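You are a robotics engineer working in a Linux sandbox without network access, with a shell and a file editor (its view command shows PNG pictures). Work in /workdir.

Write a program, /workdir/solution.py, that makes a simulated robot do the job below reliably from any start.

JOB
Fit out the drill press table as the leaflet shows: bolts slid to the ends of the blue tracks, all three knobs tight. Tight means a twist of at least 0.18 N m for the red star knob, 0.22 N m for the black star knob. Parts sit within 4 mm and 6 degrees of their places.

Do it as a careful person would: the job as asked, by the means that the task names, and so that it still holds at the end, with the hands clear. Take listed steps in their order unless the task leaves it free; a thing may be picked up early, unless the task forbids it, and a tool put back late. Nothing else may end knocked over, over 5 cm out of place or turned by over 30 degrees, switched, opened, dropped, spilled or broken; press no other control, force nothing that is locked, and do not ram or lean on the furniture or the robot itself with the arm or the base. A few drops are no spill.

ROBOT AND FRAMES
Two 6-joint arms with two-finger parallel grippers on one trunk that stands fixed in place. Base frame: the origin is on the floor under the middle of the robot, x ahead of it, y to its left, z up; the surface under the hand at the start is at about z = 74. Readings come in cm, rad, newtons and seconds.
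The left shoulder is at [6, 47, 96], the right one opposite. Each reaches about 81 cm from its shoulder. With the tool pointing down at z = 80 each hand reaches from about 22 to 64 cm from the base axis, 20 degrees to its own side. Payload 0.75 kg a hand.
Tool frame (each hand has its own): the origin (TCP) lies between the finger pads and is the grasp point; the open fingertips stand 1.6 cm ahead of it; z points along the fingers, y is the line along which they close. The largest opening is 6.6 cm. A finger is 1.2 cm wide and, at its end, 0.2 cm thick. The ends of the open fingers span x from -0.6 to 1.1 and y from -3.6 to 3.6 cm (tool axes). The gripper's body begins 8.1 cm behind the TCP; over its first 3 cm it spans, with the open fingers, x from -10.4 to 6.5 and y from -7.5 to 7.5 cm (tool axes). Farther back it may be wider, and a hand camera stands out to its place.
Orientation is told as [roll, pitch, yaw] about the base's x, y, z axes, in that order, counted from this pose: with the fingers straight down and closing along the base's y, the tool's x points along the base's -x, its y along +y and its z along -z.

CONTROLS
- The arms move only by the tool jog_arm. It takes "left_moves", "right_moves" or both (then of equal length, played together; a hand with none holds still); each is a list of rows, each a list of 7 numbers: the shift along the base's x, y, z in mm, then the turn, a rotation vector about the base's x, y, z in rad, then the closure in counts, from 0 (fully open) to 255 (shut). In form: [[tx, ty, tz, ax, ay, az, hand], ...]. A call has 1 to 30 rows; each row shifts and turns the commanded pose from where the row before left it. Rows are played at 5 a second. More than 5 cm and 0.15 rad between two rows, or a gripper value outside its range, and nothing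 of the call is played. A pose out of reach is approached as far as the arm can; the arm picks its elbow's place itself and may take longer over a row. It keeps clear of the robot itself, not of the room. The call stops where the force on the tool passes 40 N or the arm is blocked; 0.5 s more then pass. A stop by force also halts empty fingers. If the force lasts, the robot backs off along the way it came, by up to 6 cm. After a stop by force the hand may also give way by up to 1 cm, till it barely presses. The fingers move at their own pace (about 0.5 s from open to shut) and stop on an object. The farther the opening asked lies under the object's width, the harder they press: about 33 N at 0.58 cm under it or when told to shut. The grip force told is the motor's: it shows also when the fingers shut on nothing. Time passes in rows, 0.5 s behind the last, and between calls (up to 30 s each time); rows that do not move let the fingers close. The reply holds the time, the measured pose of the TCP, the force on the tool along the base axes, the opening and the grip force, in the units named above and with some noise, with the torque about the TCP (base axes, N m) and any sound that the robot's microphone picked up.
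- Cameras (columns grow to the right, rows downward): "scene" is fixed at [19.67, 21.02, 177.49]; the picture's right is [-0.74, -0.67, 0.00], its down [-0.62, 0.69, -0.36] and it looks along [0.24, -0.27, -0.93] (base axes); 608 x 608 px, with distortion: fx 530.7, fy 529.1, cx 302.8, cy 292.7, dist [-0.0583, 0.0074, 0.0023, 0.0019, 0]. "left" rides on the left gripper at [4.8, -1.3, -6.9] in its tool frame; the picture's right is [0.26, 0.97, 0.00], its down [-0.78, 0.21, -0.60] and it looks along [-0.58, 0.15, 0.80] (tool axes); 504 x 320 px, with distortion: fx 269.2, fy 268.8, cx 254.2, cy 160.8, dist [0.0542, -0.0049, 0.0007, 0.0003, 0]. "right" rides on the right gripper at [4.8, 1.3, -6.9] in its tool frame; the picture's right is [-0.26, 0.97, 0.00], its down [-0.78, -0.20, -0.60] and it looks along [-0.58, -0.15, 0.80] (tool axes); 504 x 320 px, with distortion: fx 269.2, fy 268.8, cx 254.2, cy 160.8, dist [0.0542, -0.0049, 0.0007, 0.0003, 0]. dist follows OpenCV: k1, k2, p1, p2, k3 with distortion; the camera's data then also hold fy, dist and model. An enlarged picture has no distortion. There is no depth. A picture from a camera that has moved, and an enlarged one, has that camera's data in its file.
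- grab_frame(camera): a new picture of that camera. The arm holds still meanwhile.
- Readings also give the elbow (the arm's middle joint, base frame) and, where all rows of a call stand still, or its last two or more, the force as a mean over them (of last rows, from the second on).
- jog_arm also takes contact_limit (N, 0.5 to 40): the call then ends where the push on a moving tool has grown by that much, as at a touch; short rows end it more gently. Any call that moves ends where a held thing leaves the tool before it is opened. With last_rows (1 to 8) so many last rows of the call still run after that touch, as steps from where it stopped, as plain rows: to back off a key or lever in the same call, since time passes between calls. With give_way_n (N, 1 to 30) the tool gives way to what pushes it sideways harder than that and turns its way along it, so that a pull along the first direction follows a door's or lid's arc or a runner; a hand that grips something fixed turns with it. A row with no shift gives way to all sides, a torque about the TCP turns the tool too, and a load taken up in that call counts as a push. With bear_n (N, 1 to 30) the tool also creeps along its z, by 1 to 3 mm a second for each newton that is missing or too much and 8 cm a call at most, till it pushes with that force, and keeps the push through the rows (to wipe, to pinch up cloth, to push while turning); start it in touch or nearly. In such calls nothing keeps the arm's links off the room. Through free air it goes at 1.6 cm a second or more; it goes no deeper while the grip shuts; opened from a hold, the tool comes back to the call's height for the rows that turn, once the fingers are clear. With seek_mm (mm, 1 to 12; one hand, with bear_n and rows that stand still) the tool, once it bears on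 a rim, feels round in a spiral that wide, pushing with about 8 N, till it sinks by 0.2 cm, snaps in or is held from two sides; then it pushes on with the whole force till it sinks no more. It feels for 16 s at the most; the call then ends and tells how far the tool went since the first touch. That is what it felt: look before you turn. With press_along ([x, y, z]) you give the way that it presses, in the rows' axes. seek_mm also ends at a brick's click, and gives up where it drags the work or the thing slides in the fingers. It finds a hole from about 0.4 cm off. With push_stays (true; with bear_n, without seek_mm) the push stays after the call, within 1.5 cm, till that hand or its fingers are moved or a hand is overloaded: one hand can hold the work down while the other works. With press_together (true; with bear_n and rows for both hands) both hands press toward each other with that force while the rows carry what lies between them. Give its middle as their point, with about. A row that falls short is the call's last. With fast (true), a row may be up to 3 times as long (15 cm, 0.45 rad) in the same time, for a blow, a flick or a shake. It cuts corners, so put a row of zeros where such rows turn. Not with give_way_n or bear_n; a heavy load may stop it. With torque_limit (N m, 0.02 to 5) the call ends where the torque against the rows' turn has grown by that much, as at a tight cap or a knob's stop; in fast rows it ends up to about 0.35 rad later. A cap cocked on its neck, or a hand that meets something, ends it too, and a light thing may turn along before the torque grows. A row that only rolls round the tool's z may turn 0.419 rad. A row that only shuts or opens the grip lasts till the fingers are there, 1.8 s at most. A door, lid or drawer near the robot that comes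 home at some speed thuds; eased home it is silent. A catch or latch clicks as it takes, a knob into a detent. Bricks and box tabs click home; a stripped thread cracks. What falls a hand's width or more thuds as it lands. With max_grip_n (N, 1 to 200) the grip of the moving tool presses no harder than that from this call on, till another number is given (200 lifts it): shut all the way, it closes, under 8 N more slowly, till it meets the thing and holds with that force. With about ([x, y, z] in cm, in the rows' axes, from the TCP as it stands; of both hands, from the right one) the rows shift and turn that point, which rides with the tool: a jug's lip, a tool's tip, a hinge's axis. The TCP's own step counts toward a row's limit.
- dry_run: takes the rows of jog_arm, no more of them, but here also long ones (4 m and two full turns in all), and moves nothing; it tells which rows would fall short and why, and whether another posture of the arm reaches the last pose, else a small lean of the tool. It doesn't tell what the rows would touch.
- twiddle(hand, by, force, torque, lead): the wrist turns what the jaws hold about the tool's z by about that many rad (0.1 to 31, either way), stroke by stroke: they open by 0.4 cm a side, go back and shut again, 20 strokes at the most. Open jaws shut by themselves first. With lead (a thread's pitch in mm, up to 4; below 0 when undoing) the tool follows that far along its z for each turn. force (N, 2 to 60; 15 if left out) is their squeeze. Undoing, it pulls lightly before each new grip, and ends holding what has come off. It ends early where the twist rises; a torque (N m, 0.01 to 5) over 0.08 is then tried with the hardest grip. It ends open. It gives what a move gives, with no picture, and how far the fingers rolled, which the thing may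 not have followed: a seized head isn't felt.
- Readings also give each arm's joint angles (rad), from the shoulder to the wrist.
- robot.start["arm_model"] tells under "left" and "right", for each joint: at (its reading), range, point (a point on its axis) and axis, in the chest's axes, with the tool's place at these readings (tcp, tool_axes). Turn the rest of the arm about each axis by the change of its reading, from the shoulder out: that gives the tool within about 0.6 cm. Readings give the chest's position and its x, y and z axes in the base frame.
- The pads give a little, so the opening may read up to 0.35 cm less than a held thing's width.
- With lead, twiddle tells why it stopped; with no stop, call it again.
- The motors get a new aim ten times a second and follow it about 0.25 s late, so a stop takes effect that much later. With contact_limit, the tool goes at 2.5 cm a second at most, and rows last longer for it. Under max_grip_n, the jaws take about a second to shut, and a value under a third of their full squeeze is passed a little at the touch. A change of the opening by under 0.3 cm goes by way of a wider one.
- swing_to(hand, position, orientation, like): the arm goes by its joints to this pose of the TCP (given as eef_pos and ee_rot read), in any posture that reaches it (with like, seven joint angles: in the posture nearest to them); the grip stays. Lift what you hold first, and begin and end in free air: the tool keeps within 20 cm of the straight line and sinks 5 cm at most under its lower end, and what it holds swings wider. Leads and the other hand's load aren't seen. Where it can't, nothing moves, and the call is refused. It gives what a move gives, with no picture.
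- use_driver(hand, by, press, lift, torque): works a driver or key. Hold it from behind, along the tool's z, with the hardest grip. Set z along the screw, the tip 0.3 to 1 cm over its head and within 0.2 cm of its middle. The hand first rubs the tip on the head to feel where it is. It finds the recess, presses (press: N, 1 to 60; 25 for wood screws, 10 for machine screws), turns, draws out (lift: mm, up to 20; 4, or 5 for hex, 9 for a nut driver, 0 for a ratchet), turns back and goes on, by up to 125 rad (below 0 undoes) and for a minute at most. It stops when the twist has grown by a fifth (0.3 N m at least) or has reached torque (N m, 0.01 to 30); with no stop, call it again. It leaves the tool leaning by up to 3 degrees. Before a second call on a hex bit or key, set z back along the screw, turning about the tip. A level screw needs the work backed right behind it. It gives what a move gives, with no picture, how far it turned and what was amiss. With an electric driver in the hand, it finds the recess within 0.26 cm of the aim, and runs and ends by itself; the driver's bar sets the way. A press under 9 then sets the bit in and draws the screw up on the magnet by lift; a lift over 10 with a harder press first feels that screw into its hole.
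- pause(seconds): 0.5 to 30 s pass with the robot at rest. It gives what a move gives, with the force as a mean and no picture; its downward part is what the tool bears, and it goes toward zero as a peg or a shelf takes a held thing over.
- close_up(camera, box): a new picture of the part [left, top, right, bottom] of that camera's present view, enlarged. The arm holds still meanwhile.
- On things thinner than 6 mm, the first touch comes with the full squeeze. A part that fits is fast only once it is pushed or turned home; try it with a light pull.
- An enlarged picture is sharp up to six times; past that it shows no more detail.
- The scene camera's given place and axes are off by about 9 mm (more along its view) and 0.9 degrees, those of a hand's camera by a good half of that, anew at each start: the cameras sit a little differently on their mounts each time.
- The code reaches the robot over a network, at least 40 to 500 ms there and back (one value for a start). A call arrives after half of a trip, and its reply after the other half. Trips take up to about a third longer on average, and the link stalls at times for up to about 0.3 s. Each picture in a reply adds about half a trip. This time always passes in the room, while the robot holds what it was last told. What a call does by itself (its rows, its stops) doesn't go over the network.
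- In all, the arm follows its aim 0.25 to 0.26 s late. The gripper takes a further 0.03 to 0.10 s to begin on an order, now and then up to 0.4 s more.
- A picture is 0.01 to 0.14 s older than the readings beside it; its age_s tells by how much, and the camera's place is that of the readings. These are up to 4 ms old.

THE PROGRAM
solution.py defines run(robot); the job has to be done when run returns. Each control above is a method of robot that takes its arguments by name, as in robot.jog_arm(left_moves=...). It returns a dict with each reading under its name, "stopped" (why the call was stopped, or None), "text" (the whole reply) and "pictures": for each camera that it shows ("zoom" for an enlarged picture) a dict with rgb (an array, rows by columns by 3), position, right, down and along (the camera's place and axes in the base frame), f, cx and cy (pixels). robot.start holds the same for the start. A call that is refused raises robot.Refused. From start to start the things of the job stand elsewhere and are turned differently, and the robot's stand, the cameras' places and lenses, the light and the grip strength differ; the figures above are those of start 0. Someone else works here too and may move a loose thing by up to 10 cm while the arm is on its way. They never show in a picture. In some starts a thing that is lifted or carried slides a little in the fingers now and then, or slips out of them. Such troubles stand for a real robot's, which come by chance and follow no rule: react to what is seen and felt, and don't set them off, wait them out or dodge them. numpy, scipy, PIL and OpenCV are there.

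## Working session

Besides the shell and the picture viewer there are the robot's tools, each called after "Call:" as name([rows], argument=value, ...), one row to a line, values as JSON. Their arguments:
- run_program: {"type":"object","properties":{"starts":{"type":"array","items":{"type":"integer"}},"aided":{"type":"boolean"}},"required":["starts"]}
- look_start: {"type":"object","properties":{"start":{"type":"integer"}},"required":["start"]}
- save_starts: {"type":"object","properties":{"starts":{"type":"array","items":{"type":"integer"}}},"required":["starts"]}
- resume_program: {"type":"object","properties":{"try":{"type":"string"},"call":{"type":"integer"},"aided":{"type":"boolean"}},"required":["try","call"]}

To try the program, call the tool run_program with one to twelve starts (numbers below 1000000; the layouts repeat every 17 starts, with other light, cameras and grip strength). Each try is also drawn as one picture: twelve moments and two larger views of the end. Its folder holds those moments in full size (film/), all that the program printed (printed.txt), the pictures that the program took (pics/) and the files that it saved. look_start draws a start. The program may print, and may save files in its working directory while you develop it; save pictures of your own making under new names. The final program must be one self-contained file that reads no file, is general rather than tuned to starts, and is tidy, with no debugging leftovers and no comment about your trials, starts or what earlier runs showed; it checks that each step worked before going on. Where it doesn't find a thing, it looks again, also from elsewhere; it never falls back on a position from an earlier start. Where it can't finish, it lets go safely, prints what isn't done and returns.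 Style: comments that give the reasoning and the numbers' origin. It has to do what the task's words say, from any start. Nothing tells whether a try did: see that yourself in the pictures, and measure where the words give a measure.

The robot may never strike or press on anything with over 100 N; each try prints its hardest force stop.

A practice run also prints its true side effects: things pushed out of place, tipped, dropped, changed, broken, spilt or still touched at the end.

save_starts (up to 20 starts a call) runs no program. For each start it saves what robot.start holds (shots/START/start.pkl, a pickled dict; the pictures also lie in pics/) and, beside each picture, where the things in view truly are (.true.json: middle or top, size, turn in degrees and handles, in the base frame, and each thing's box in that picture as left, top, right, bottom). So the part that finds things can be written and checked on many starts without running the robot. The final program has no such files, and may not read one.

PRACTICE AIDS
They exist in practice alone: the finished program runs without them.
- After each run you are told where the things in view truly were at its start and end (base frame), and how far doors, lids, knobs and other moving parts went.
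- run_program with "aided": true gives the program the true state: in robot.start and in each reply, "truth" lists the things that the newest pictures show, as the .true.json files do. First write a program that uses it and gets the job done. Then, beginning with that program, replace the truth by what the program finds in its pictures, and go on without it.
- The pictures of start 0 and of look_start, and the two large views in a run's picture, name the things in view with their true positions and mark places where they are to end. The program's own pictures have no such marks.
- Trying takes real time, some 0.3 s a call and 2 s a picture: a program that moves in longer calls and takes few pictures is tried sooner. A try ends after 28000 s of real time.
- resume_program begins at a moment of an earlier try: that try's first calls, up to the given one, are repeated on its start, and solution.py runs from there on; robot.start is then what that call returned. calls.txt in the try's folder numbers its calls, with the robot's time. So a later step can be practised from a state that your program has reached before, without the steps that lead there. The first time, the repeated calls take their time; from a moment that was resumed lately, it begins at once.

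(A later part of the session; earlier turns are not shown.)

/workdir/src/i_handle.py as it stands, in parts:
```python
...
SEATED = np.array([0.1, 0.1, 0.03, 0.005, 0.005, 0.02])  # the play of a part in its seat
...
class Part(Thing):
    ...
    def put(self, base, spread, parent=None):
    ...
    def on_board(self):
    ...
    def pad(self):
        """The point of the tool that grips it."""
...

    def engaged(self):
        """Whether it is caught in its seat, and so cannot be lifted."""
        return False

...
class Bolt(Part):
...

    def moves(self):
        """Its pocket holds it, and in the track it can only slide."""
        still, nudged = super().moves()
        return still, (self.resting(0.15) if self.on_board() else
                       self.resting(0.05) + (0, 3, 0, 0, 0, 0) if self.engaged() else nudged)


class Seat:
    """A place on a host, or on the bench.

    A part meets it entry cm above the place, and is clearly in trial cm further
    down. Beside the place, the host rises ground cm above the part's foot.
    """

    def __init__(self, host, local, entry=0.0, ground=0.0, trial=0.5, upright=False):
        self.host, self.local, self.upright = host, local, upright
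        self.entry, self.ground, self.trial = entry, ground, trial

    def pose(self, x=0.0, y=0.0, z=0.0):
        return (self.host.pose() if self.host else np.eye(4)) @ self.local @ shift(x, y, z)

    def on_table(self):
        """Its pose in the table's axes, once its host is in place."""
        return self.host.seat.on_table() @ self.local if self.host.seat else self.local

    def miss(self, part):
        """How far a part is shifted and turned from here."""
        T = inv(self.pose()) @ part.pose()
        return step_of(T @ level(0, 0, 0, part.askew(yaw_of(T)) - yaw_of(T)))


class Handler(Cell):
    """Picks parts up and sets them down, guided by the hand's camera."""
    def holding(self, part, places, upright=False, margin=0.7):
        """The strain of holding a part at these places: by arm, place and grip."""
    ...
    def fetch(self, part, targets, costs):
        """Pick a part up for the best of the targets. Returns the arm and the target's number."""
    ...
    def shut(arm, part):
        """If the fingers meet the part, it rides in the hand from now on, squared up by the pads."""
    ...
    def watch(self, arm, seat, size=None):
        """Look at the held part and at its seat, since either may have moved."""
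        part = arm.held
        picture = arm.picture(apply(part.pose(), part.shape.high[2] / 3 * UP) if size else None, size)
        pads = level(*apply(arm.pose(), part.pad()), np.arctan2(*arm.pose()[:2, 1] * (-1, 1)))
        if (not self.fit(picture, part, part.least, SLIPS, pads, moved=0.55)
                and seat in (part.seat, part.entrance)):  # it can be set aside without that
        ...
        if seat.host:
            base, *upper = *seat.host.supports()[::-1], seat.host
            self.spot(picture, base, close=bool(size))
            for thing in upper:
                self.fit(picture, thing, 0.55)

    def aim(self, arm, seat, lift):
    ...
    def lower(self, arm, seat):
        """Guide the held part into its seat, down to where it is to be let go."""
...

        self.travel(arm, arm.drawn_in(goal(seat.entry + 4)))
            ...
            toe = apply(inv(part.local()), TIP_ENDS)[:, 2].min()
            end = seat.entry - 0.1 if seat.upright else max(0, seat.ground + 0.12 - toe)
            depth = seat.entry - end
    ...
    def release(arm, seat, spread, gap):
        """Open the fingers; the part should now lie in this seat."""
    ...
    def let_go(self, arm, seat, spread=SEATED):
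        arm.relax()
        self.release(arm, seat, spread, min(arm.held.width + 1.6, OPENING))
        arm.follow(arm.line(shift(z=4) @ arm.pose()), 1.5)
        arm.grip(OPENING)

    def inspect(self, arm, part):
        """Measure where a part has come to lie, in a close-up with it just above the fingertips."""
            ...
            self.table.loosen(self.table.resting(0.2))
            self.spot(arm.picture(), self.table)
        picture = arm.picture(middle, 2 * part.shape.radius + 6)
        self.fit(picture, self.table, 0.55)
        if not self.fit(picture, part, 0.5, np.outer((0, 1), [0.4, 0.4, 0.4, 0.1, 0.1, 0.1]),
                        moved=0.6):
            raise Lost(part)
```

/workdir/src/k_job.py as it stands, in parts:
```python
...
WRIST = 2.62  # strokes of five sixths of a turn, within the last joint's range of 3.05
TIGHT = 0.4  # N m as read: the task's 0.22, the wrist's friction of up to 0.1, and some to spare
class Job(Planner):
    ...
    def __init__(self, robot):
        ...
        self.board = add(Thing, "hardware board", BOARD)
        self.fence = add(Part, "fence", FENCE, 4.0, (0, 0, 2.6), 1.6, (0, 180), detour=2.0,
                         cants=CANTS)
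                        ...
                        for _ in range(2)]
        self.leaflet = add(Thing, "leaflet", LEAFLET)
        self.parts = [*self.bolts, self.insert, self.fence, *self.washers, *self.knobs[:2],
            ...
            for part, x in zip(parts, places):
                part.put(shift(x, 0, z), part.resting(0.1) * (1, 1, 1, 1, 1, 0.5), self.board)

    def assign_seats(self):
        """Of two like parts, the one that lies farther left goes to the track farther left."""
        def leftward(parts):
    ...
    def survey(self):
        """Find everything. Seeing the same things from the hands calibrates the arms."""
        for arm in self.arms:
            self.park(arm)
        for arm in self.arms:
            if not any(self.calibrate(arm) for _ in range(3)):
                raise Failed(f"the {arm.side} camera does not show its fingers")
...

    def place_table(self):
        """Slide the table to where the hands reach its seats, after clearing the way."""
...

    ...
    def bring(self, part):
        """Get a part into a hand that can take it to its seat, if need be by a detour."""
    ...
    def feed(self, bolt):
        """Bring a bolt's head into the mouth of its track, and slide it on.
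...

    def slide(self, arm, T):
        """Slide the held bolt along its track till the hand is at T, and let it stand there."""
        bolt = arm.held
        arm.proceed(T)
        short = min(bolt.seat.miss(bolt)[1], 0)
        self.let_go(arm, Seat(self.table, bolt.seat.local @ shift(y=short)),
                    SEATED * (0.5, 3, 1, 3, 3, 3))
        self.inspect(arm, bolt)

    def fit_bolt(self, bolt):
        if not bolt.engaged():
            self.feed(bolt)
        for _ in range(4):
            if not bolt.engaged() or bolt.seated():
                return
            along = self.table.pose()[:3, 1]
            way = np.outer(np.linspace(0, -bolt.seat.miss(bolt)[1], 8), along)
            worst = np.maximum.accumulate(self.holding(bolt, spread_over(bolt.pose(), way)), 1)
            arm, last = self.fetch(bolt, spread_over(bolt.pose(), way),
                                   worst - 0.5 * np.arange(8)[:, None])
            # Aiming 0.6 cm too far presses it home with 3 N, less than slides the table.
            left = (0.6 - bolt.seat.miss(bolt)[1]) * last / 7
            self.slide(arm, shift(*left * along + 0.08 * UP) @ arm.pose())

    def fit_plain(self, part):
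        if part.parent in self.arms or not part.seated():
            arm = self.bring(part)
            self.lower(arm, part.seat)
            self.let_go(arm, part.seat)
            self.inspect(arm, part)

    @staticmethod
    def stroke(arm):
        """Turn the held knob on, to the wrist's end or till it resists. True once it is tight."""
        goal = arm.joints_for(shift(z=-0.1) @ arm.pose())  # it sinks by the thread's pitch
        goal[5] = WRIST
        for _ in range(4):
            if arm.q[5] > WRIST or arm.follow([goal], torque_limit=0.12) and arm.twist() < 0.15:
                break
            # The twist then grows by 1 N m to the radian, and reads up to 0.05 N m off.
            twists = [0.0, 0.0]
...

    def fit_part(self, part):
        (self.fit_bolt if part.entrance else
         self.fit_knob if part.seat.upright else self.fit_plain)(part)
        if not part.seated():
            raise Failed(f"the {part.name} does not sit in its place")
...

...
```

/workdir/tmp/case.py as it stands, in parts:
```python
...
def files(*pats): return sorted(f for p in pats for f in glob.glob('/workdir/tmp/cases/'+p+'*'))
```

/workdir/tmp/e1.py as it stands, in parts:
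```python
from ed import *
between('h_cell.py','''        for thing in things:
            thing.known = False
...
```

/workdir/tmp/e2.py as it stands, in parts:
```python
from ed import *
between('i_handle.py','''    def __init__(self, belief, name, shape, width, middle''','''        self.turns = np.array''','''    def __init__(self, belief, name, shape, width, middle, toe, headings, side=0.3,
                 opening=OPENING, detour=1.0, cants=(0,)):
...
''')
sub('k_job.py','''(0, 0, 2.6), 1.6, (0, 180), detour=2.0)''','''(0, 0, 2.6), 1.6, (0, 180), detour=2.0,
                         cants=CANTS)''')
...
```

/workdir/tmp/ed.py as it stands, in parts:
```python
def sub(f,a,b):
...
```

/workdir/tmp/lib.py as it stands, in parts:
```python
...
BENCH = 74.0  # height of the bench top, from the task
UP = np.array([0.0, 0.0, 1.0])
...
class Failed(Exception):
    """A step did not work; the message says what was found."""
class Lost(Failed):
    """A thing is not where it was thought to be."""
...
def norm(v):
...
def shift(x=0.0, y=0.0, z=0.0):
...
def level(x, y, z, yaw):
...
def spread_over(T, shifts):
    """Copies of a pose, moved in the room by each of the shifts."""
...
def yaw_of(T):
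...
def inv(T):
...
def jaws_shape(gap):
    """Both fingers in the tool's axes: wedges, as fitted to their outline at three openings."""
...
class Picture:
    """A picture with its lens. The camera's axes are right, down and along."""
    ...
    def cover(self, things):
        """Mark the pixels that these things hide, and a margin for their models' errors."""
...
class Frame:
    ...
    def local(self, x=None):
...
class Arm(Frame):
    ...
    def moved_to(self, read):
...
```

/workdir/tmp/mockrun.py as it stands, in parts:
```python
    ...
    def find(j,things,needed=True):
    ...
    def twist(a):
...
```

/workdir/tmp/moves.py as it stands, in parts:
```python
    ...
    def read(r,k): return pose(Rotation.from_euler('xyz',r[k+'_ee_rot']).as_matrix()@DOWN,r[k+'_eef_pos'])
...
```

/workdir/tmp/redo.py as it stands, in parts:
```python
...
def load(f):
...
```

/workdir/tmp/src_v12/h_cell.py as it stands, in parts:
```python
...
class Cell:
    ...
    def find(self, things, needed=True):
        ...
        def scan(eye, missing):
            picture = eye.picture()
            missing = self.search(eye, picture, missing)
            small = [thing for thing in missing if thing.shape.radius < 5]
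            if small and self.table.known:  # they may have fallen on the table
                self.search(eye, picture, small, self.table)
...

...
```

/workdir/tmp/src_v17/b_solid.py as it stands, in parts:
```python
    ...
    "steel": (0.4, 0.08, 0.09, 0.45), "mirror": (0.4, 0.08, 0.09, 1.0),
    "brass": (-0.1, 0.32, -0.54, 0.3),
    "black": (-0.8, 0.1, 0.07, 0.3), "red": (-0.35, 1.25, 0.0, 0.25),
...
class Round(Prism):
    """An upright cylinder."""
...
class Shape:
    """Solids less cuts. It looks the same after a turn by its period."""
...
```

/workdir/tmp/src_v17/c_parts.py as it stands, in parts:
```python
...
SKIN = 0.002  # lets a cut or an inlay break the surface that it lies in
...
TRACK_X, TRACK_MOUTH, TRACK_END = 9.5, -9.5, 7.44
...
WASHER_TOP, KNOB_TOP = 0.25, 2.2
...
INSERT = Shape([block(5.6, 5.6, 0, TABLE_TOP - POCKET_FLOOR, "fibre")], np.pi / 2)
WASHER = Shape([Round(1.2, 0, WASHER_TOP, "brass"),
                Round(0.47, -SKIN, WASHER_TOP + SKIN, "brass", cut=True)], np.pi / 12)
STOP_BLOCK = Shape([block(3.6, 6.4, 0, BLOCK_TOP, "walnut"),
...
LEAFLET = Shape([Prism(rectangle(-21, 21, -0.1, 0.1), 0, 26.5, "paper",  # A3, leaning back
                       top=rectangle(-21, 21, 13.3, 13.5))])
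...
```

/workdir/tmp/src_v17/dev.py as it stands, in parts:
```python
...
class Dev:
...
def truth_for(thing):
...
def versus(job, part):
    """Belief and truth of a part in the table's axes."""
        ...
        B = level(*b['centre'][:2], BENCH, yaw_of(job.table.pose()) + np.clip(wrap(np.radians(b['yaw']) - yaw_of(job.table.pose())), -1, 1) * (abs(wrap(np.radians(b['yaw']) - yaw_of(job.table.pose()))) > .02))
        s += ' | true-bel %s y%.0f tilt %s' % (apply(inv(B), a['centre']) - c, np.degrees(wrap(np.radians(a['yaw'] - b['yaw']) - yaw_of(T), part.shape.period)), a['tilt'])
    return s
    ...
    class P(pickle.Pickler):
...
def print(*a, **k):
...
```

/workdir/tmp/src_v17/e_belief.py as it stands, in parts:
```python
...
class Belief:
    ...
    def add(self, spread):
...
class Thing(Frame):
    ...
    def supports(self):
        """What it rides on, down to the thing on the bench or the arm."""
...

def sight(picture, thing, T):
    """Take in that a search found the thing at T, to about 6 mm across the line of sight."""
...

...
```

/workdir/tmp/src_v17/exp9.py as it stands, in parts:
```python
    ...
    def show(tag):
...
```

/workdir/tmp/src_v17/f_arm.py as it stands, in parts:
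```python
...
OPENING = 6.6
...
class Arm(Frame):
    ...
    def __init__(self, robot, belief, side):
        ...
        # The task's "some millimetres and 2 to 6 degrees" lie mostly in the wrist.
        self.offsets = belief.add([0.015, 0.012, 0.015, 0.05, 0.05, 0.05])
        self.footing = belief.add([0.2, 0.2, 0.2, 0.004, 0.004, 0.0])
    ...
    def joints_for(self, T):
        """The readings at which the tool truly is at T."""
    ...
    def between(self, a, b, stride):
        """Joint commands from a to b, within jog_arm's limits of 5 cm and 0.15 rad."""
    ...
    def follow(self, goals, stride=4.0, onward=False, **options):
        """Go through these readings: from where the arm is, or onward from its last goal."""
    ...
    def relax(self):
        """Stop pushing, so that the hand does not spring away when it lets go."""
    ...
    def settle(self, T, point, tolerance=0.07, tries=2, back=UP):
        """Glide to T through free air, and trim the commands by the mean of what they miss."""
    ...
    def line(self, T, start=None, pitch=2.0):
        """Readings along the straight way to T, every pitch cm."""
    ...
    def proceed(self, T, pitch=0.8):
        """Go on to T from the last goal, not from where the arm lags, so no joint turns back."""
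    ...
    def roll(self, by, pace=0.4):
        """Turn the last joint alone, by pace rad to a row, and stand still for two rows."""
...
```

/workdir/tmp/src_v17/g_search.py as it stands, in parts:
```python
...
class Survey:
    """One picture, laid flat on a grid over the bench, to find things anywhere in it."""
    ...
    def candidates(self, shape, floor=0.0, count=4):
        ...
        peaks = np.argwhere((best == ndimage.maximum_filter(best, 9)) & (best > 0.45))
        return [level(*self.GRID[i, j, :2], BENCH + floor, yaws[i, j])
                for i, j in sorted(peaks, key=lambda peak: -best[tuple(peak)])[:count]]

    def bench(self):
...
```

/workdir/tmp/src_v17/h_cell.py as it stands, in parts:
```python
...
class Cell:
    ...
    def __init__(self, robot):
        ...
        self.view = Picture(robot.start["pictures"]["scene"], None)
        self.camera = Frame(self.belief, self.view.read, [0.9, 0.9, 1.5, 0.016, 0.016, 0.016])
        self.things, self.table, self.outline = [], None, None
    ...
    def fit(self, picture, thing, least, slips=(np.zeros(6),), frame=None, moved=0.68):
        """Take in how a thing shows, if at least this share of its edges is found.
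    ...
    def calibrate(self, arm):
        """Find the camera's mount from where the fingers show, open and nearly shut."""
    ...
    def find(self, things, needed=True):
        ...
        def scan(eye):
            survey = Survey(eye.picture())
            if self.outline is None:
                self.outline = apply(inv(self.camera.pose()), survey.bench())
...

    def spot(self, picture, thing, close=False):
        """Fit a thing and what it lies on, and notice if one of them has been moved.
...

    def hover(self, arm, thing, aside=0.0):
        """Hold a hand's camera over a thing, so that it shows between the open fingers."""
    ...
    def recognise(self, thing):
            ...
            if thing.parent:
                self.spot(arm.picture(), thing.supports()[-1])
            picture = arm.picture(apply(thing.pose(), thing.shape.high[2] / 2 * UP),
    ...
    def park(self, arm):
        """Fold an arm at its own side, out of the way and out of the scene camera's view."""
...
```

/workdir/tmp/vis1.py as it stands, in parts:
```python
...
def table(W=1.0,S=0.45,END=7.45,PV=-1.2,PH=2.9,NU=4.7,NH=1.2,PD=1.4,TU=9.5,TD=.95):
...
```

View /workdir/tmp/m.png

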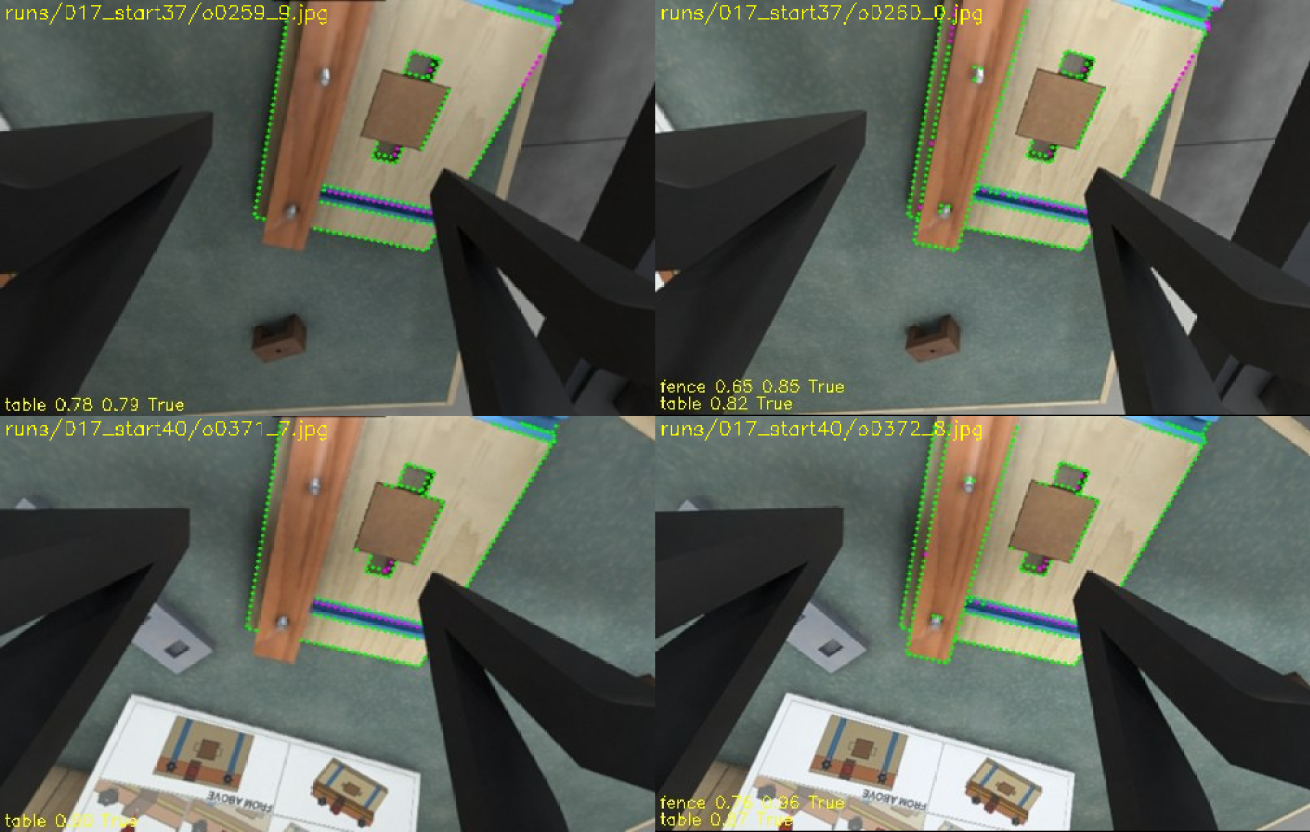

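```bash
cd /workdir && cat > tmp/p1.py <<'E'
from ed import *
# ---- washer paint
sub('b_solid.py','"brass": (-0.1, 0.32, -0.54, 0.3),','"brass": (-0.1, 0.32, -0.54, 0.5),')
sub('c_parts.py','''WASHER = Shape([Round(1.2, 0, WASHER_TOP, "brass"),
                Round(0.47, -SKIN, WASHER_TOP + SKIN, "brass", cut=True)], np.pi / 12)''',
'''WASHER = Shape([Round(1.2, 0, WASHER_TOP - SKIN, "mirror"),
                Round(1.2, WASHER_TOP - SKIN, WASHER_TOP, "brass"),
                Round(0.47, -SKIN, WASHER_TOP + SKIN, "mirror", cut=True)], np.pi / 12)''')
# ---- leaflet
sub('e_belief.py','''def sight(picture''','''class Leaflet(Thing):
    def resting(self, slack):
        """Its size and lean are only roughly known, so it must not gauge the camera."""
        return slack * np.array([1, 1, 0.5, 0.02, 0.02, 0.05])


def sight(picture''')
sub('k_job.py','add(Thing, "leaflet", LEAFLET)','add(Leaflet, "leaflet", LEAFLET)')
sub('f_arm.py','belief.add([0.015, 0.012, 0.015,','belief.add([0.02, 0.012, 0.015,')
sub('h_cell.py','[0.9, 0.9, 1.5, 0.016','[0.9, 0.9, 2.0, 0.016')
# ---- candidates follow the camera
sub('g_search.py','''        return [level(*self.GRID[i, j, :2], BENCH + floor, yaws[i, j])
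                for i, j in sorted(peaks, key=lambda peak: -best[tuple(peak)])[:count]]
''','''        return [self.corrected(level(*self.GRID[i, j, :2], BENCH + floor, yaws[i, j]))
                for i, j in sorted(peaks, key=lambda peak: -best[tuple(peak)])[:count]]

    def corrected(self, T):
        """A pose from the grid, for what has been learnt about the camera since that was laid."""
        camera = self.picture.camera.pose()
        eye, seen = camera[:3, 3], camera @ self.back @ T
        ray = seen[:3, 3] - eye
        return level(*eye + ray * (T[2, 3] - eye[2]) / ray[2], yaw_of(seen))
''')
sub('h_cell.py','''            survey = Survey(eye.picture())
''','''            picture = eye.picture()
            self.gauge(picture)
            survey = Survey(picture)
''')
between('h_cell.py','    def spot(self','    def hover','''    def gauge(self, picture):
        """Fit the things on the bench that show. That tells where the camera truly is."""
        for thing in self.things:
            if thing.known and not thing.parent and not isinstance(thing, Leaflet):
                self.fit(picture, thing, 0.68)

    def spot(self, picture, thing, close=False, needed=True):
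        """Fit a thing and all that it lies on, and notice if one of them has been moved.

        A close-up may hold too little of a thing to outvote a shadow or a reflection.
        """
        for loose in (*thing.supports()[::-1], thing):
            vital = not loose.parent or needed and loose is thing
            least = loose.least - 0.12 * close if vital else 0.55
            if self.fit(picture, loose, least, loose.moves()) is False and vital:
                raise Lost(loose)

''')
sub('h_cell.py','''                self.spot(arm.picture(), thing.supports()[-1])''','''                self.spot(arm.picture(), thing.parent, needed=False)''')
sub('i_handle.py','''            base, *upper = *seat.host.supports()[::-1], seat.host
            self.spot(picture, base, close=bool(size))
            for thing in upper:
                self.fit(picture, thing, 0.55)
''','''            self.spot(picture, seat.host, close=bool(size), needed=False)
''')
sub('i_handle.py','''            self.spot(arm.picture(), self.table)
        picture = arm.picture(middle, 2 * part.shape.radius + 6)
        self.fit(picture, self.table, 0.55)
        if not self.fit(picture, part, 0.5, np.outer((0, 1), [0.4, 0.4, 0.4, 0.1, 0.1, 0.1]),
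                        moved=0.6):
''','''            self.spot(arm.picture(), part.parent, needed=False)
        picture = arm.picture(middle, 2 * part.shape.radius + 6)
        for support in part.supports()[::-1] or [self.table]:
            self.fit(picture, support, 0.55)
        if not self.fit(picture, part, 0.5, (np.zeros(6), part.mishap()), moved=0.6):
''')
sub('i_handle.py','''        self.release(arm, seat, spread, min(arm.held.width + 1.6, OPENING))
''','''        # Fingertips that reach below a part may touch its seat, and would drag that along.
        self.release(arm, seat, spread, arm.held.width + (0.7 if arm.held.toe < 0 else 1.6))
''')
sub('i_handle.py','''            end = seat.entry - 0.1 if seat.upright else max(0, seat.ground + 0.12 - toe)''',
'''            end = seat.entry - 0.1 if seat.upright else max(0, seat.ground + 0.2 - toe)''')
sub('i_handle.py','''    def engaged(self):
        """Whether it is caught''','''    def mishap(self):
        """The spread of its pose if it has shifted or tipped as it was let go of."""
        return np.array([0.4, 0.4, 0.4, 0.1, 0.1, 0.1])

    def engaged(self):
        """Whether it is caught''')
between('i_handle.py','''    def moves(self):
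        """Its pocket''','class Seat','''    def moves(self):
        """Its pocket holds it, and so does the fence. In the track it can only slide."""
        still, nudged = super().moves()
        if isinstance(self.parent, Fence):
            return still / 4, still
        return still, (self.resting(0.15) if self.on_board() else
                       self.resting(0.05) + (0, 3, 0, 0, 0, 0) if self.engaged() else nudged)


class Fence(Part):
    def engaged(self):
        """So near to its place, it can only be down with the bolts in its holes."""
        if not self.seat:
            return False
        x, y, z = self.seat.miss(self)[:3]
        return np.hypot(x, z) < 0.8 and -3 < y < 0.8

    def seated(self):
        """Both of its bolts must be home too, and they slide with it."""
        miss = self.seat.miss(self)
        return self.engaged() and miss[1] - TRACK_X * abs(miss[5]) > -0.25

    def moves(self):
        still, nudged = super().moves()
        return (still * (0.3, 1, 1, 1, 1, 1), nudged * (0.03, 0.6, 1, 1, 1, 0.6)
                ) if self.engaged() else (still, nudged)

    def mishap(self):
        return self.moves()[1]


''')
sub('k_job.py','add(Part, "fence"','add(Fence, "fence"')
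# ---- survey
sub('k_job.py','''self.board)

    def assign_seats''','''self.board)
        self.prior = self.belief.P.copy()

    def assign_seats''')
between('k_job.py','''        for arm in self.arms:
            self.park(arm)
        for arm in self.arms:
            if not any''','    def place_table','''        # One thing mistaken bends all calibrations, so each try starts from nothing.
        self.belief.x, self.belief.P = np.zeros(len(self.prior)), self.prior.copy()
        loose = [thing for thing in self.things if not thing.parent and thing is not self.leaflet]
        for thing in loose:
            thing.known = False
        for arm in self.arms:
            self.park(arm)
        for arm in self.arms:
            if not any(self.calibrate(arm) for _ in range(3)):
                raise Failed(f"the {arm.side} camera does not show its fingers")
        self.find([self.leaflet], needed=False)
        self.find(loose)
        for arm in self.arms:
            own = min((self.fence, self.board),
                      key=lambda thing: norm(thing.pose()[:3, 3] - arm.chain.shoulder))
            for thing in (self.table, own):
                self.hover(arm, thing)
                picture = arm.picture()
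                if self.fit(picture, thing, 0.6, (*thing.moves(), thing.resting(2))) is False:
                    raise Lost(thing)
                self.gauge(picture)
        self.assign_seats()

''')
between('k_job.py','    def slide(self','    def fit_part','''    def slide(self, arm, T):
        """Slide the held part along the tracks till the hand is at T, and let it stand there."""
        part = arm.held
        arm.proceed(T)
        short = min(part.seat.miss(part)[1], 0)
        self.let_go(arm, Seat(self.table, part.seat.local @ shift(y=short)),
                    SEATED * ((0.5, 3, 1, 3, 3, 3) if part.entrance else (0.5, 1, 1, 0.2, 0.2, 0.5)))
        self.inspect(arm, part)

    def push_home(self, part):
        """Slide a bolt, or the fence with both bolts, to the end of the tracks."""
        for _ in range(4):
            if not part.engaged() or part.seated():
                return
            along = self.table.pose()[:3, 1]
            places = spread_over(part.pose(), np.outer(
                np.linspace(0, -part.seat.miss(part)[1], 8), along))
            worst = np.maximum.accumulate(self.holding(part, places), 1)
            arm, last = self.fetch(part, places, worst - 0.5 * np.arange(8)[:, None])
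            # Aiming 0.6 cm too far presses it home with 3 N, less than slides the table.
            left = (0.6 - part.seat.miss(part)[1]) * last / 7
            self.slide(arm, shift(*left * along + 0.08 * UP) @ arm.pose())

    def fit_bolt(self, bolt):
        if not bolt.engaged():
            self.feed(bolt)
        self.push_home(bolt)

    def fit_plain(self, part):
        if part.parent in self.arms or not (part.seated() or part.engaged()):
            arm = self.bring(part)
            self.lower(arm, part.seat)
            self.let_go(arm, part.seat)
            self.inspect(arm, part)

    def fit_fence(self, fence):
        self.fit_plain(fence)
        if fence.engaged():
            for bolt in self.bolts:  # from now on they go where the fence goes
                bolt.put(inv(fence.seat.local) @ bolt.seat.local, SEATED * (0.5, 0.5, 1, 1, 1, 1),
                         fence)
            self.push_home(fence)

    @staticmethod
    def stroke(arm, push):
        """Turn the held knob on, to the wrist's end or till it resists. True once it is tight."""
        goal = arm.joints_for(shift(*push - 0.1 * UP) @ arm.pose())  # it sinks by the pitch
        goal[5] = WRIST
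        for _ in range(4):
            if arm.q[5] > WRIST or arm.follow([goal], torque_limit=0.12) and arm.twist() < 0.15:
                break
            # The twist then grows by 1 N m to the radian, and reads up to 0.05 N m off.
            twists = [0.0, 0.0]
            while (arm.q[5] < WRIST + 0.3 and len(twists) < 40
                   and (len(twists) < 7 or max(twists[-2:]) > 0.12)):
                arm.roll(0.04 if twists[-1] < 0.28 else 0.02)
                twists.append(arm.twist())
                # A twist that levels off just short of it means a weak grip slipping round.
                if np.mean(twists[-3:]) > TIGHT or sum(twists[-12:]) / 12 > 0.8 * TIGHT:
                    return True
        return False

    def regrip(self, arm):
        """Let the knob stand on its thread, turn the wrist back above it, and take it again."""
        knob, seat = arm.held, arm.held.seat
        height = np.clip(seat.miss(knob)[2], 0, seat.entry)
        arm.relax()
        self.release(arm, Seat(seat.host, seat.local @ shift(z=height)),
                     SEATED * (1, 1, 5, 2, 2, 3), OPENING)
        arm.follow(arm.line(shift(z=1.6) @ arm.pose()), 1.5)
        arm.roll(-np.round((arm.q[5] + WRIST) / knob.shape.period) * knob.shape.period)
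        picture = arm.picture()
        self.spot(picture, seat.host, needed=False)
        if not self.fit(picture, knob, 0.45, np.outer((0, 1), [0.3, 0.3, 0.3, 0.05, 0.05, 0.2]),
                        moved=0.55):
            raise Lost(knob)
        knob.grip = min(np.flatnonzero(~knob.leaning), key=lambda grip: norm(
            arm.miss(knob.pose() @ knob.grips[grip], knob.pad())[3:]))
        arm.settle(knob.pose() @ knob.grips[knob.grip], knob.pad(), (0.1, 0.1, 0.2), 3)
        if not self.shut(arm, knob):
            raise Lost(knob)

    def take_hold(self, knob):
        """Grip a knob that is on its thread."""
        here = knob.pose()[None]
        return self.fetch(knob, here, self.holding(knob, here, upright=True))[0]

    def fit_knob(self, knob):
        # The first knob fixes the fence for good. Till then, any stroke may slide it back.
        fence, first = self.fence, knob is self.knobs[0]
        if first and knob.parent not in self.arms:
            self.push_home(fence)
        if knob.engaged():
            arm = self.take_hold(knob)
        else:
            arm = self.bring(knob)
            self.lower(arm, knob.seat)
        push = np.zeros(3)  # none while the thread has yet to catch
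        for _ in range(20):  # twice as many strokes as the thread is long
            if self.stroke(arm, push):
                break
            self.regrip(arm)
            if first and not fence.seated():
                raise Failed("the fence has slid back")
            push = 0.3 * first * self.table.pose()[:3, 1]  # 1.5 N towards the track's end
        else:
            raise Failed(f"the {knob.name} does not get tight")
        self.let_go(arm, knob.seat, SEATED * (1, 1, 1, 1, 1, 20))
        self.inspect(arm, knob)
        if first and not fence.seated():
            self.take_hold(knob).roll(-1.5)
            raise Failed("the fence was clamped out of place, and is loose again")

''')
sub('k_job.py','''        (self.fit_bolt if part.entrance else
         self.fit_knob if part.seat.upright else self.fit_plain)(part)
''','''        steps = {Bolt: self.fit_bolt, Fence: self.fit_fence, Knob: self.fit_knob}
        steps.get(type(part), self.fit_plain)(part)
''')
E
PYTHONPATH=tmp python3 tmp/p1.py && ./build.sh dev && cat tmp/mockrun.py && cat build.sh && tmp/tr.sh 017_start34 300 420 200 | grep -v tighten | head -50
```

```text
"""Kinematic run of the whole job with perception stubbed by the truth."""
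import sys,os; os.environ['MOCK']='1'; sys.path[:0]=['/workdir','/workdir/tmp']
import numpy as np, solution as S, mock
from lay import truth
def main(n,quiet=False):
    tr=truth(n); R=mock.Mock(n)
    def find(j,things,needed=True):
        for a in j.arms: j.park(a)
        if j.outline is None:
            o=S.Survey(S.Picture(R.start['pictures']['scene'],j.camera)).bench(); j.outline=S.apply(S.inv(j.camera.pose()),np.c_[S.rectangle(min(27,np.sort(o[:,0])[1]),88,-60,70),np.full(4,74)])
        k=0
        for t in things:
            if t.name=='leaflet': t.put(S.level(67,2,74,-np.pi/2),np.zeros(6)); continue
            key={'table':'press table','black knob':'black','red knob':'red star','fence':'cherry fence'}.get(t.name,t.name)
            g=[x for x in tr if key in x['name']]; x=g[k if key=='black' else 0]; k+=key=='black'
            t.put(S.level(*x['centre'][:2],74,np.radians(x['yaw'])),np.zeros(6))
    S.Cell.find=find; S.Cell.fit=lambda j,p,t,*a,**k:(setattr(t,'doubted',False),True)[1]; S.Picture.cover=lambda *a:None
    g=S.Arm.grip
    def grip(a,gap):
        import inspect
        f=inspect.currentframe().f_back
        g(a,f.f_locals['part'].width if gap==0 and 'part' in f.f_locals else gap)
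    S.Arm.grip=grip
    def twist(a):
        k=a.held; k.n=getattr(k,'n',0)+1; return 0.5 if k.n>8 else 0.03
    S.Arm.twist=twist
    m=S.Seat.miss
    def miss(seat,part):
        r=m(seat,part)
        if seat is part.entrance: r[2]=max(r[2],-0.1)
        return r
    S.Seat.miss=miss
    S.run(R)
if __name__=='__main__': main(int(sys.argv[1]))
#!/bin/bash
# ./build.sh            final program
# ./build.sh dev [main] development build (log, overlays, watchdog), optionally with another run()
cd /workdir
cat src/[a-z]_*.py > solution.py
if [ "$1" = dev ]; then cat src/dev.py $2 >> solution.py; echo 'run = guarded(run)' >> solution.py; fi
cat src/[a-z]_*.py > tmp/lib.py
python3 -m py_compile solution.py
[306 t676] grasp right black knob True gap 3.56 lean 0 miss [0.09 -0.02 0.16] <black 0.96, black 0.90, black 0.81>
[310 t683] watch miss [-0.02 -0.17 4.68] [-0. -0. 0.] hand [-0.09 -0.02 -0.15] F [-9. -25. -2.] [-0.1 0.07 0.1] y1 tilt 1 <black 0.72 0.72, table 0.98, bolt -1.00>
[313 t691] watch miss [0.09 -0.26 1.53] [0. -0. 0.] hand [-0.1 -0.02 -0.15] F [2. 4. 5.] [-0.09 0.17 0.14] y1 tilt 1 <black 0.77 0.76, table 0.98, bolt -1.00>
[315 t697] watch miss [0.09 -0.1 0.53] [-1. -0. 0.] hand [-0.1 -0.02 -0.16] F [7. 12. 9.] [-0.07 0.1 0.14] y1 tilt 0 <black 0.77 0.79, table 0.97, bolt -1.00>
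[323 t724] regrip [-0.01 -0. 0.55] off [-0.23 0. -0.16] [0.03 0.12 0.02] y1 tilt 0 <table 0.94, black 0.48 0.48>
[330 t751] regrip [0.09 -0.03 0.44] off [0.15 0. -0.21] [0.03 0.16 0.03] y1 tilt 2 <table 0.80, black 0.47 0.49>
[339 t781] regrip [-0.04 -0.05 0.31] off [-0.16 0. -0.07] [0.15 0.18 0.06] y-0 tilt 1 <table 0.76 0.77, black 0.52 0.52>
[348 t811] regrip [0.04 0.01 0.17] off [0.15 0. -0.06] [0.08 0.12 0.11] y1 tilt 1 <table 0.82, black 0.59 0.60>
[356 t837] regrip [-0. -0.02 0.14] off [-0.04 0. -0.05] [-0. 0.06 0.03] y1 tilt 1 <table 0.90, black 0.53 0.53>
[365 t868] regrip [-0.03 -0.04 0.02] off [-0.09 0. -0.1] [0.12 -0.03 0.05] y1 tilt 1 <table 0.90, black 0.58 0.60>
[373 t894] regrip [0.07 0.03 -0.07] off [0.01 0. 0.12] [0.06 0.09 0.14] y3 tilt 1 <table 0.87, black 0.65 0.65>
 #375 jog_arm stopped in row 5 (right hand): the torque grew by the amount asked; the commanded pose is now the measured one
[389 t923] inspect True [0.02 0. -0.09] black knob bel [9.46 6.21 7.21] y-85 t0.2 | [0. 0.04 0.09] y1 tilt 0 <table 0.87, table 0.93, black 0.85>
[401 t950] grasp right black knob True gap 3.54 lean 0 miss [-0.04 -0.07 0.04] <black 1.00, black 0.94, black 0.85>
[405 t958] watch miss [-0.36 0.05 4.69] [0. 0. 0.] hand [0.09 -0.03 -0.04] F [-7. -12. -2.] [-0.04 -0.03 0.15] y0 tilt 1 <black 0.82, table 0.97, bolt -1.00>
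[408 t965] watch miss [-0.04 0. 1.37] [-0. 0. -0.] hand [0.09 -0.03 -0.06] F [1. 1. 6.] [-0.05 -0.04 0.17] y0 tilt 2 <black 0.76 0.78, table 0.98, bolt -1.00>
[410 t970] watch miss [0.07 0.05 0.52] [1. 0. 0.] hand [0.1 -0.03 -0.08] F [0. -0. 4.] [-0.03 0.02 0.12] y0 tilt 1 <black 0.79, table 0.98, bolt -1.00>
```

```bash
cd /workdir && ls runs/017_start34/o03[0-9]* | tr '\n' ' '; python3 tmp/mont.py 2 1.3 tmp/m.png $(ls runs/017_start34/o031[3-9]* runs/017_start34/o032* runs/017_start34/o0389* | tail -4)
```

```text
runs/017_start34/o0301_4.jpg runs/017_start34/o0303_5.jpg runs/017_start34/o0306_6.jpg runs/017_start34/o0310_7.jpg runs/017_start34/o0313_8.jpg runs/017_start34/o0315_9.jpg runs/017_start34/o0319_0.jpg runs/017_start34/o0328_1.jpg runs/017_start34/o0335_2.jpg runs/017_start34/o0344_3.jpg runs/017_start34/o0353_4.jpg runs/017_start34/o0361_5.jpg runs/017_start34/o0370_6.jpg runs/017_start34/o0388_7.jpg runs/017_start34/o0389_8.jpg runs/017_start34/o0393_9.jpg runs/017_start34/o0396_0.jpg 
```

View /workdir/tmp/m.png

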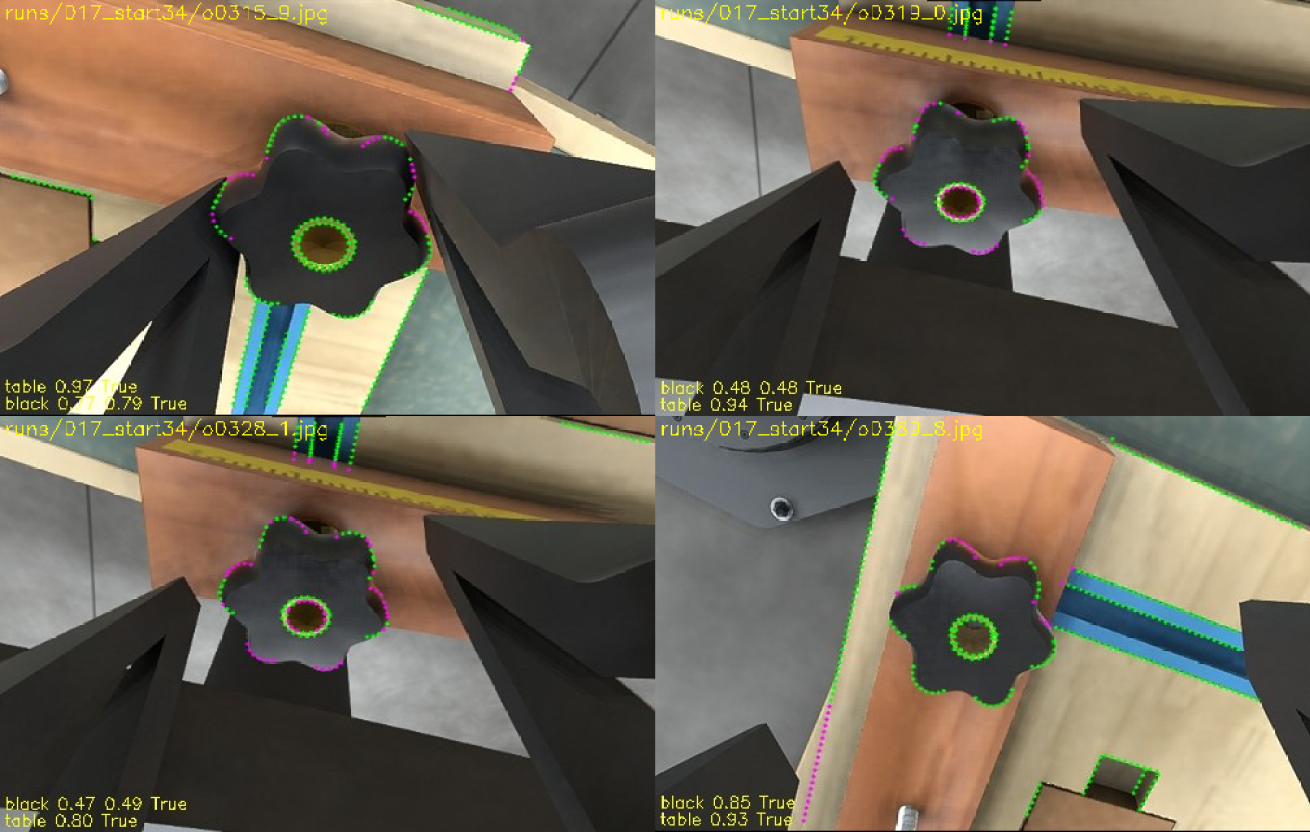

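```bash
cd /workdir && PYTHONPATH=tmp python3 - <<'E'
from ed import *
sub('k_job.py','if not self.fit(picture, knob, 0.45, np.outer','if not self.fit(picture, knob, 0.3, np.outer')
E
./build.sh dev; cat > tmp/t5.py <<'E'
"""Track the fence through the recorded pictures after it was seated."""
import sys; sys.path[:0]=['/workdir/tmp']
from redo import *
from replay import picture
def upgrade(job):
    job.fence.__class__=S.Fence; f=job.fence
    for b in job.bolts: b.put(S.inv(f.seat.local)@b.seat.local,S.SEATED*(.5,.5,1,1,1,1),f)
for run in sys.argv[1:]:
    keep=None
    for f in sorted(glob.glob('/workdir/runs/%s/s*_regrip.pkl'%run))[:8]:
        job,name,a,k=load(f); arm=a[0]; R=job.robot.r; n=int(os.path.basename(f)[1:5]); knob=arm.held
        if knob is not job.knobs[0]: break
        upgrade(job)
        if keep is not None: job.fence.put(keep[0],keep[1],job.table)
        i=min(j for j in R.files if j>n); seat=knob.seat
        for l in R.log[:i+1]:
            if l[2].get('truth'): S.Dev.truth=l[2]['truth']
        arm.held=None; yaw=S.yaw_of(S.inv(seat.pose())@knob.pose())
        knob.put(seat.local@S.shift(z=np.clip(seat.miss(knob)[2],0,seat.entry))@S.level(0,0,0,yaw),S.SEATED*(1,1,5,2,2,3),seat.host)
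        arm.jaws.shape=S.jaws_shape(6.6); p=S.Picture(picture(R.files[i]),arm.camera); arm.moved_to(p.read@S.inv(arm.mount)); p.cover([arm.jaws])
        try: job.spot(p,seat.host,needed=False)
        except S.Failed as e: print(e)
        job.fit(p,knob,0.3,np.outer((0,1),[.3,.3,.3,.05,.05,.2]),moved=.55)
        m=job.fence.seat.miss(job.fence); b=job.belief; sd=np.sqrt(abs(np.diag(b.P)))[job.fence.own]
        keep=job.fence.local(),sd
        print(run[-2:],i,job.fence.seated(),'ends %.2f %.2f'%(m[1]-9.5*m[5],m[1]+9.5*m[5]),'x %.2f'%m[0],'sd',sd[[1,5]]*(1,9.5),S.Dev.seen,[S.versus(job,b).split('bel')[1].split('y')[0]+S.versus(job,b).split('true-bel')[-1].split('y')[0] for b in job.bolts if S.norm(np.array(S.truth_for(b)['centre'][:2])-b.pose()[:2,3])<2] if S.truth_for(job.bolts[0]) else '')
E
timeout 550 python3 tmp/t5.py 017_start34 017_start35 017_start37 017_start40 | sed 's/  */ /g' | cut -c1-260
```

```text
34 319 True ends 0.03 0.03 x 0.07 sd [0.04 0.02] ['table 0.94', 'fence 0.75 0.74', 'bolt -1.00', 'black 0.50 0.50'] [' [9.56 6.28 4.18] [-0.06 0.03 0.12] ', ' [-9.42 6.27 4.25] [-0.09 -0.05 0.05] ']
34 328 True ends -0.13 -0.22 x 0.03 sd [0.01 0.02] ['table 0.80', 'fence 0.74 0.74', 'bolt -1.00', 'black 0.54 0.54'] [' [9.52 6.05 4.18] [-0.06 0.2 0.12] ', ' [-9.46 6.11 4.25] [-0.07 0.08 0.05] ']
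34 335 True ends -0.12 -0.20 x 0.00 sd [0.01 0.03] ['table 1.00', 'fence 0.72 0.71', 'bolt -1.00', 'black 0.54 0.55'] [' [9.5 6.06 4.18] [-0.03 0.16 0.12] ', ' [-9.49 6.13 4.25] [0.07 0.06 0.05] ']
34 344 True ends -0.13 -0.19 x -0.01 sd [0.01 0.03] ['table 0.98', 'fence 0.74 0.74', 'bolt -1.00', 'black 0.60 0.62'] [' [9.49 6.08 4.19] [-0.01 0.25 0.11] ', ' [-9.5 6.12 4.25] [0.08 0.07 0.05] ']
34 353 True ends -0.15 -0.17 x -0.01 sd [0.01 0.03] ['table 0.98', 'fence 0.73 0.73', 'bolt -1.00', 'black 0.56 0.62'] [' [9.49 6.1 4.2 ] [-0.02 0.14 0.1 ] ', ' [-9.51 6.1 4.25] [-0.03 -0.01 0.05] ']
34 361 True ends -0.16 -0.16 x -0.02 sd [0.01 0.03] ['table 1.00', 'fence 0.72 0.73', 'bolt -1.00', 'black 0.60 0.59'] [' [9.48 6.1 4.2 ] [-0.02 0.14 0.1 ] ', ' [-9.51 6.09 4.25] [-0.02 0.09 0.05] ']
34 370 True ends -0.16 -0.15 x -0.02 sd [0.01 0.02] ['table 1.00', 'fence 0.73 0.73', 'bolt -1.00', 'black 0.68 0.67'] [' [9.49 6.12 4.21] [-0.03 0.12 0.09] ', ' [-9.51 6.09 4.25] [0.08 0.08 0.05] ']
35 374 True ends 0.00 0.03 x -0.02 sd [0.02 0.01] ['table 0.89', 'fence 0.92', 'bolt -1.00', 'black 0.74 0.75'] [' [9.48 6.27 4.3 ] [-0.03 -0. 0. ] ', ' [-9.5 6.24 4.24] [-0.04 -0.03 0.06] ']
35 381 True ends -0.05 0.04 x -0.01 sd [0.02 0.01] ['table 0.88', 'fence 0.90', 'bolt -1.00', 'black 0.71 0.70'] [' [9.48 6.27 4.31] [-0.04 -0.01 -0.01] ', ' [-9.5 6.17 4.22] [-0.01 -0.15 0.08] ']
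35 387 True ends -0.03 0.02 x 0.01 sd [0.01 0.01] ['table 0.90', 'fence 0.94', 'bolt -1.00', 'black 0.78 0.79'] [' [9.5 6.26 4.32] [-0.05 0.01 -0.02] ', ' [-9.49 6.21 4.2 ] [-0.06 0. 0.1 ] ']
35 396 True ends 0.00 0.04 x 0.01 sd [0.01 0.01] ['table 0.90', 'fence 0.95', 'bolt -1.00', 'black 0.80'] [' [9.5 6.27 4.32] [-0.06 -0.01 -0.02] ', ' [-9.48 6.22 4.2 ] [-0.05 -0.11 0.1 ] ']
35 405 True ends -0.03 0.03 x 0.02 sd [0.01 0.01] ['table 0.88', 'fence 0.94', 'bolt -1.00', 'black 0.77 0.77'] [' [9.51 6.27 4.33] [-0.06 -0. -0.03] ', ' [-9.48 6.21 4.19] [-0.05 -0.09 0.11] ']
35 412 True ends -0.04 0.04 x 0.02 sd [0.01 0.01] ['table 0.90', 'fence 0.75 0.75', 'bolt -1.00', 'black 0.69 0.70'] [' [9.51 6.28 4.33] [-0.06 -0.02 -0.03] ', ' [-9.48 6.2 4.18] [-0.05 -0.08 0.12] ']
35 418 True ends -0.03 0.02 x 0.03 sd [0.01 0.01] ['table 0.87', 'fence 0.94', 'bolt -1.00', 'black 0.80'] [' [9.51 6.26 4.33] [-0.08 0.02 -0.03] ', ' [-9.47 6.19 4.18] [-0.06 -0.09 0.12] ']
37 442 True ends -0.09 0.01 x -0.05 sd [0.02 0.02] ['table 0.81', 'fence 0.56 0.55', 'bolt -1.00', 'black 0.65 0.64'] [' [-9.55 6.14 4.25] [ 0.02 -0.01 0.05] ', ' [9.45 6.24 4.25] [-0. 0.09 0.05] ']
37 449 True ends -0.10 0.01 x -0.05 sd [0.02 0.02] ['table 0.82', 'fence 0.47 0.50', 'bolt -1.00', 'black 0.64 0.69'] [' [-9.55 6.09 4.24] [0.12 0.06 0.06] ', ' [9.45 6.24 4.25] [0.03 0. 0.05] ']
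37 457 True ends -0.12 0.01 x -0.05 sd [0.02 0.02] ['table 0.81', 'fence 0.44 0.50', 'bolt -1.00', 'black 0.62 0.65'] [' [-9.55 6.08 4.24] [0.12 0.07 0.06] ', ' [9.45 6.24 4.25] [0.03 0.01 0.05] ']
37 466 True ends -0.13 0.00 x -0.05 sd [0.02 0.02] ['table 0.79', 'fence 0.47 0.47', 'bolt -1.00', 'black 0.62 0.60'] [' [-9.55 6.07 4.24] [0.11 0.08 0.06] ', ' [9.45 6.24 4.25] [0.03 0.01 0.05] ']
37 475 True ends -0.14 0.00 x -0.05 sd [0.02 0.02] ['table 0.82', 'fence 0.53 0.48', 'bolt -1.00', 'black 0.73 0.75'] [' [-9.55 6.06 4.24] [0.11 0.08 0.06] ', ' [9.45 6.24 4.25] [0.02 0.01 0.05] ']
37 483 True ends -0.15 -0.00 x -0.05 sd [0.02 0.02] ['table 0.81', 'fence 0.51 0.50', 'bolt -1.00', 'black 0.69 0.76'] [' [-9.55 6.04 4.24] [0.11 0.1 0.06] ', ' [9.45 6.24 4.25] [0.02 0.01 0.05] ']
37 491 True ends -0.17 -0.00 x -0.05 sd [0.02 0.02] ['table 0.81', 'fence 0.49 0.42', 'bolt -1.00', 'black 0.69 0.74'] [' [-9.55 6.03 4.23] [0.11 0.12 0.07] ', ' [9.45 6.24 4.25] [0.02 0.02 0.05] ']
40 480 True ends -0.05 0.10 x -0.04 sd [0.01 0.01] ['table 0.92', 'fence 0.83', 'bolt -1.00', 'black 0.84'] [' [-9.53 6.18 4.21] [0.09 0.01 0.09] ', ' [9.45 6.35 4.3 ] [ 0.11 -0.16 0. ] ']
40 489 True ends -0.06 0.09 x -0.01 sd [0.01 0.01] ['table 0.93', 'fence 0.79', 'bolt -1.00', 'black 0.82'] [' [-9.5 6.16 4.18] [ 0.05 -0.05 0.12] ', ' [9.48 6.34 4.28] [ 0.1 -0.17 0.02] ']
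40 497 True ends -0.12 0.09 x 0.01 sd [0.01 0.01] ['table 0.93', 'fence 0.78', 'bolt -1.00', 'black 0.83'] [' [-9.48 6.09 4.17] [ 0.02 -0.08 0.13] ', ' [9.5 6.34 4.27] [ 0.08 -0.17 0.03] ']
40 504 True ends -0.19 0.09 x 0.03 sd [0.01 0.01] ['table 0.92', 'fence 0.77 0.77', 'bolt -1.00', 'black 0.77 0.77'] [' [-9.47 6.02 4.16] [-0.02 -0.1 0.14] ', ' [9.52 6.34 4.26] [ 0.06 -0.17 0.04] ']
40 511 False ends -0.43 0.04 x -0.00 sd [0.01 0.01] ['table 0.92', 'fence 0.75 0.75', 'bolt -1.00', 'black 0.80'] [' [-9.48 5.79 4.18] [ 0.08 -0.06 0.12] ', ' [9.49 6.29 4.26] [ 0.01 -0.13 0.04] ']
40 519 False ends -2.55 0.12 x -0.03 sd [0.01 0.01] ['table 0.72 0.73', 'fence 0.03 0.72', 'bolt -1.00', 'black 0.78 0.77'] [' [-9.43 3.7 4.19] [-0.04 0.08 0.11] ', ' [9.37 6.37 4.25] [ 0.11 -0.18 0.05] ']
40 526 False ends -2.57 0.13 x -0.03 sd [0.01 0.01] ['table 0.85', 'fence 0.11 0.64', 'bolt -1.00', 'black 0.83'] [' [-9.43 3.53 4.2 ] [-0.01 -0.67 0.1 ] ', ' [9.37 6.38 4.25] [ 0.11 -0.19 0.05] ']
```

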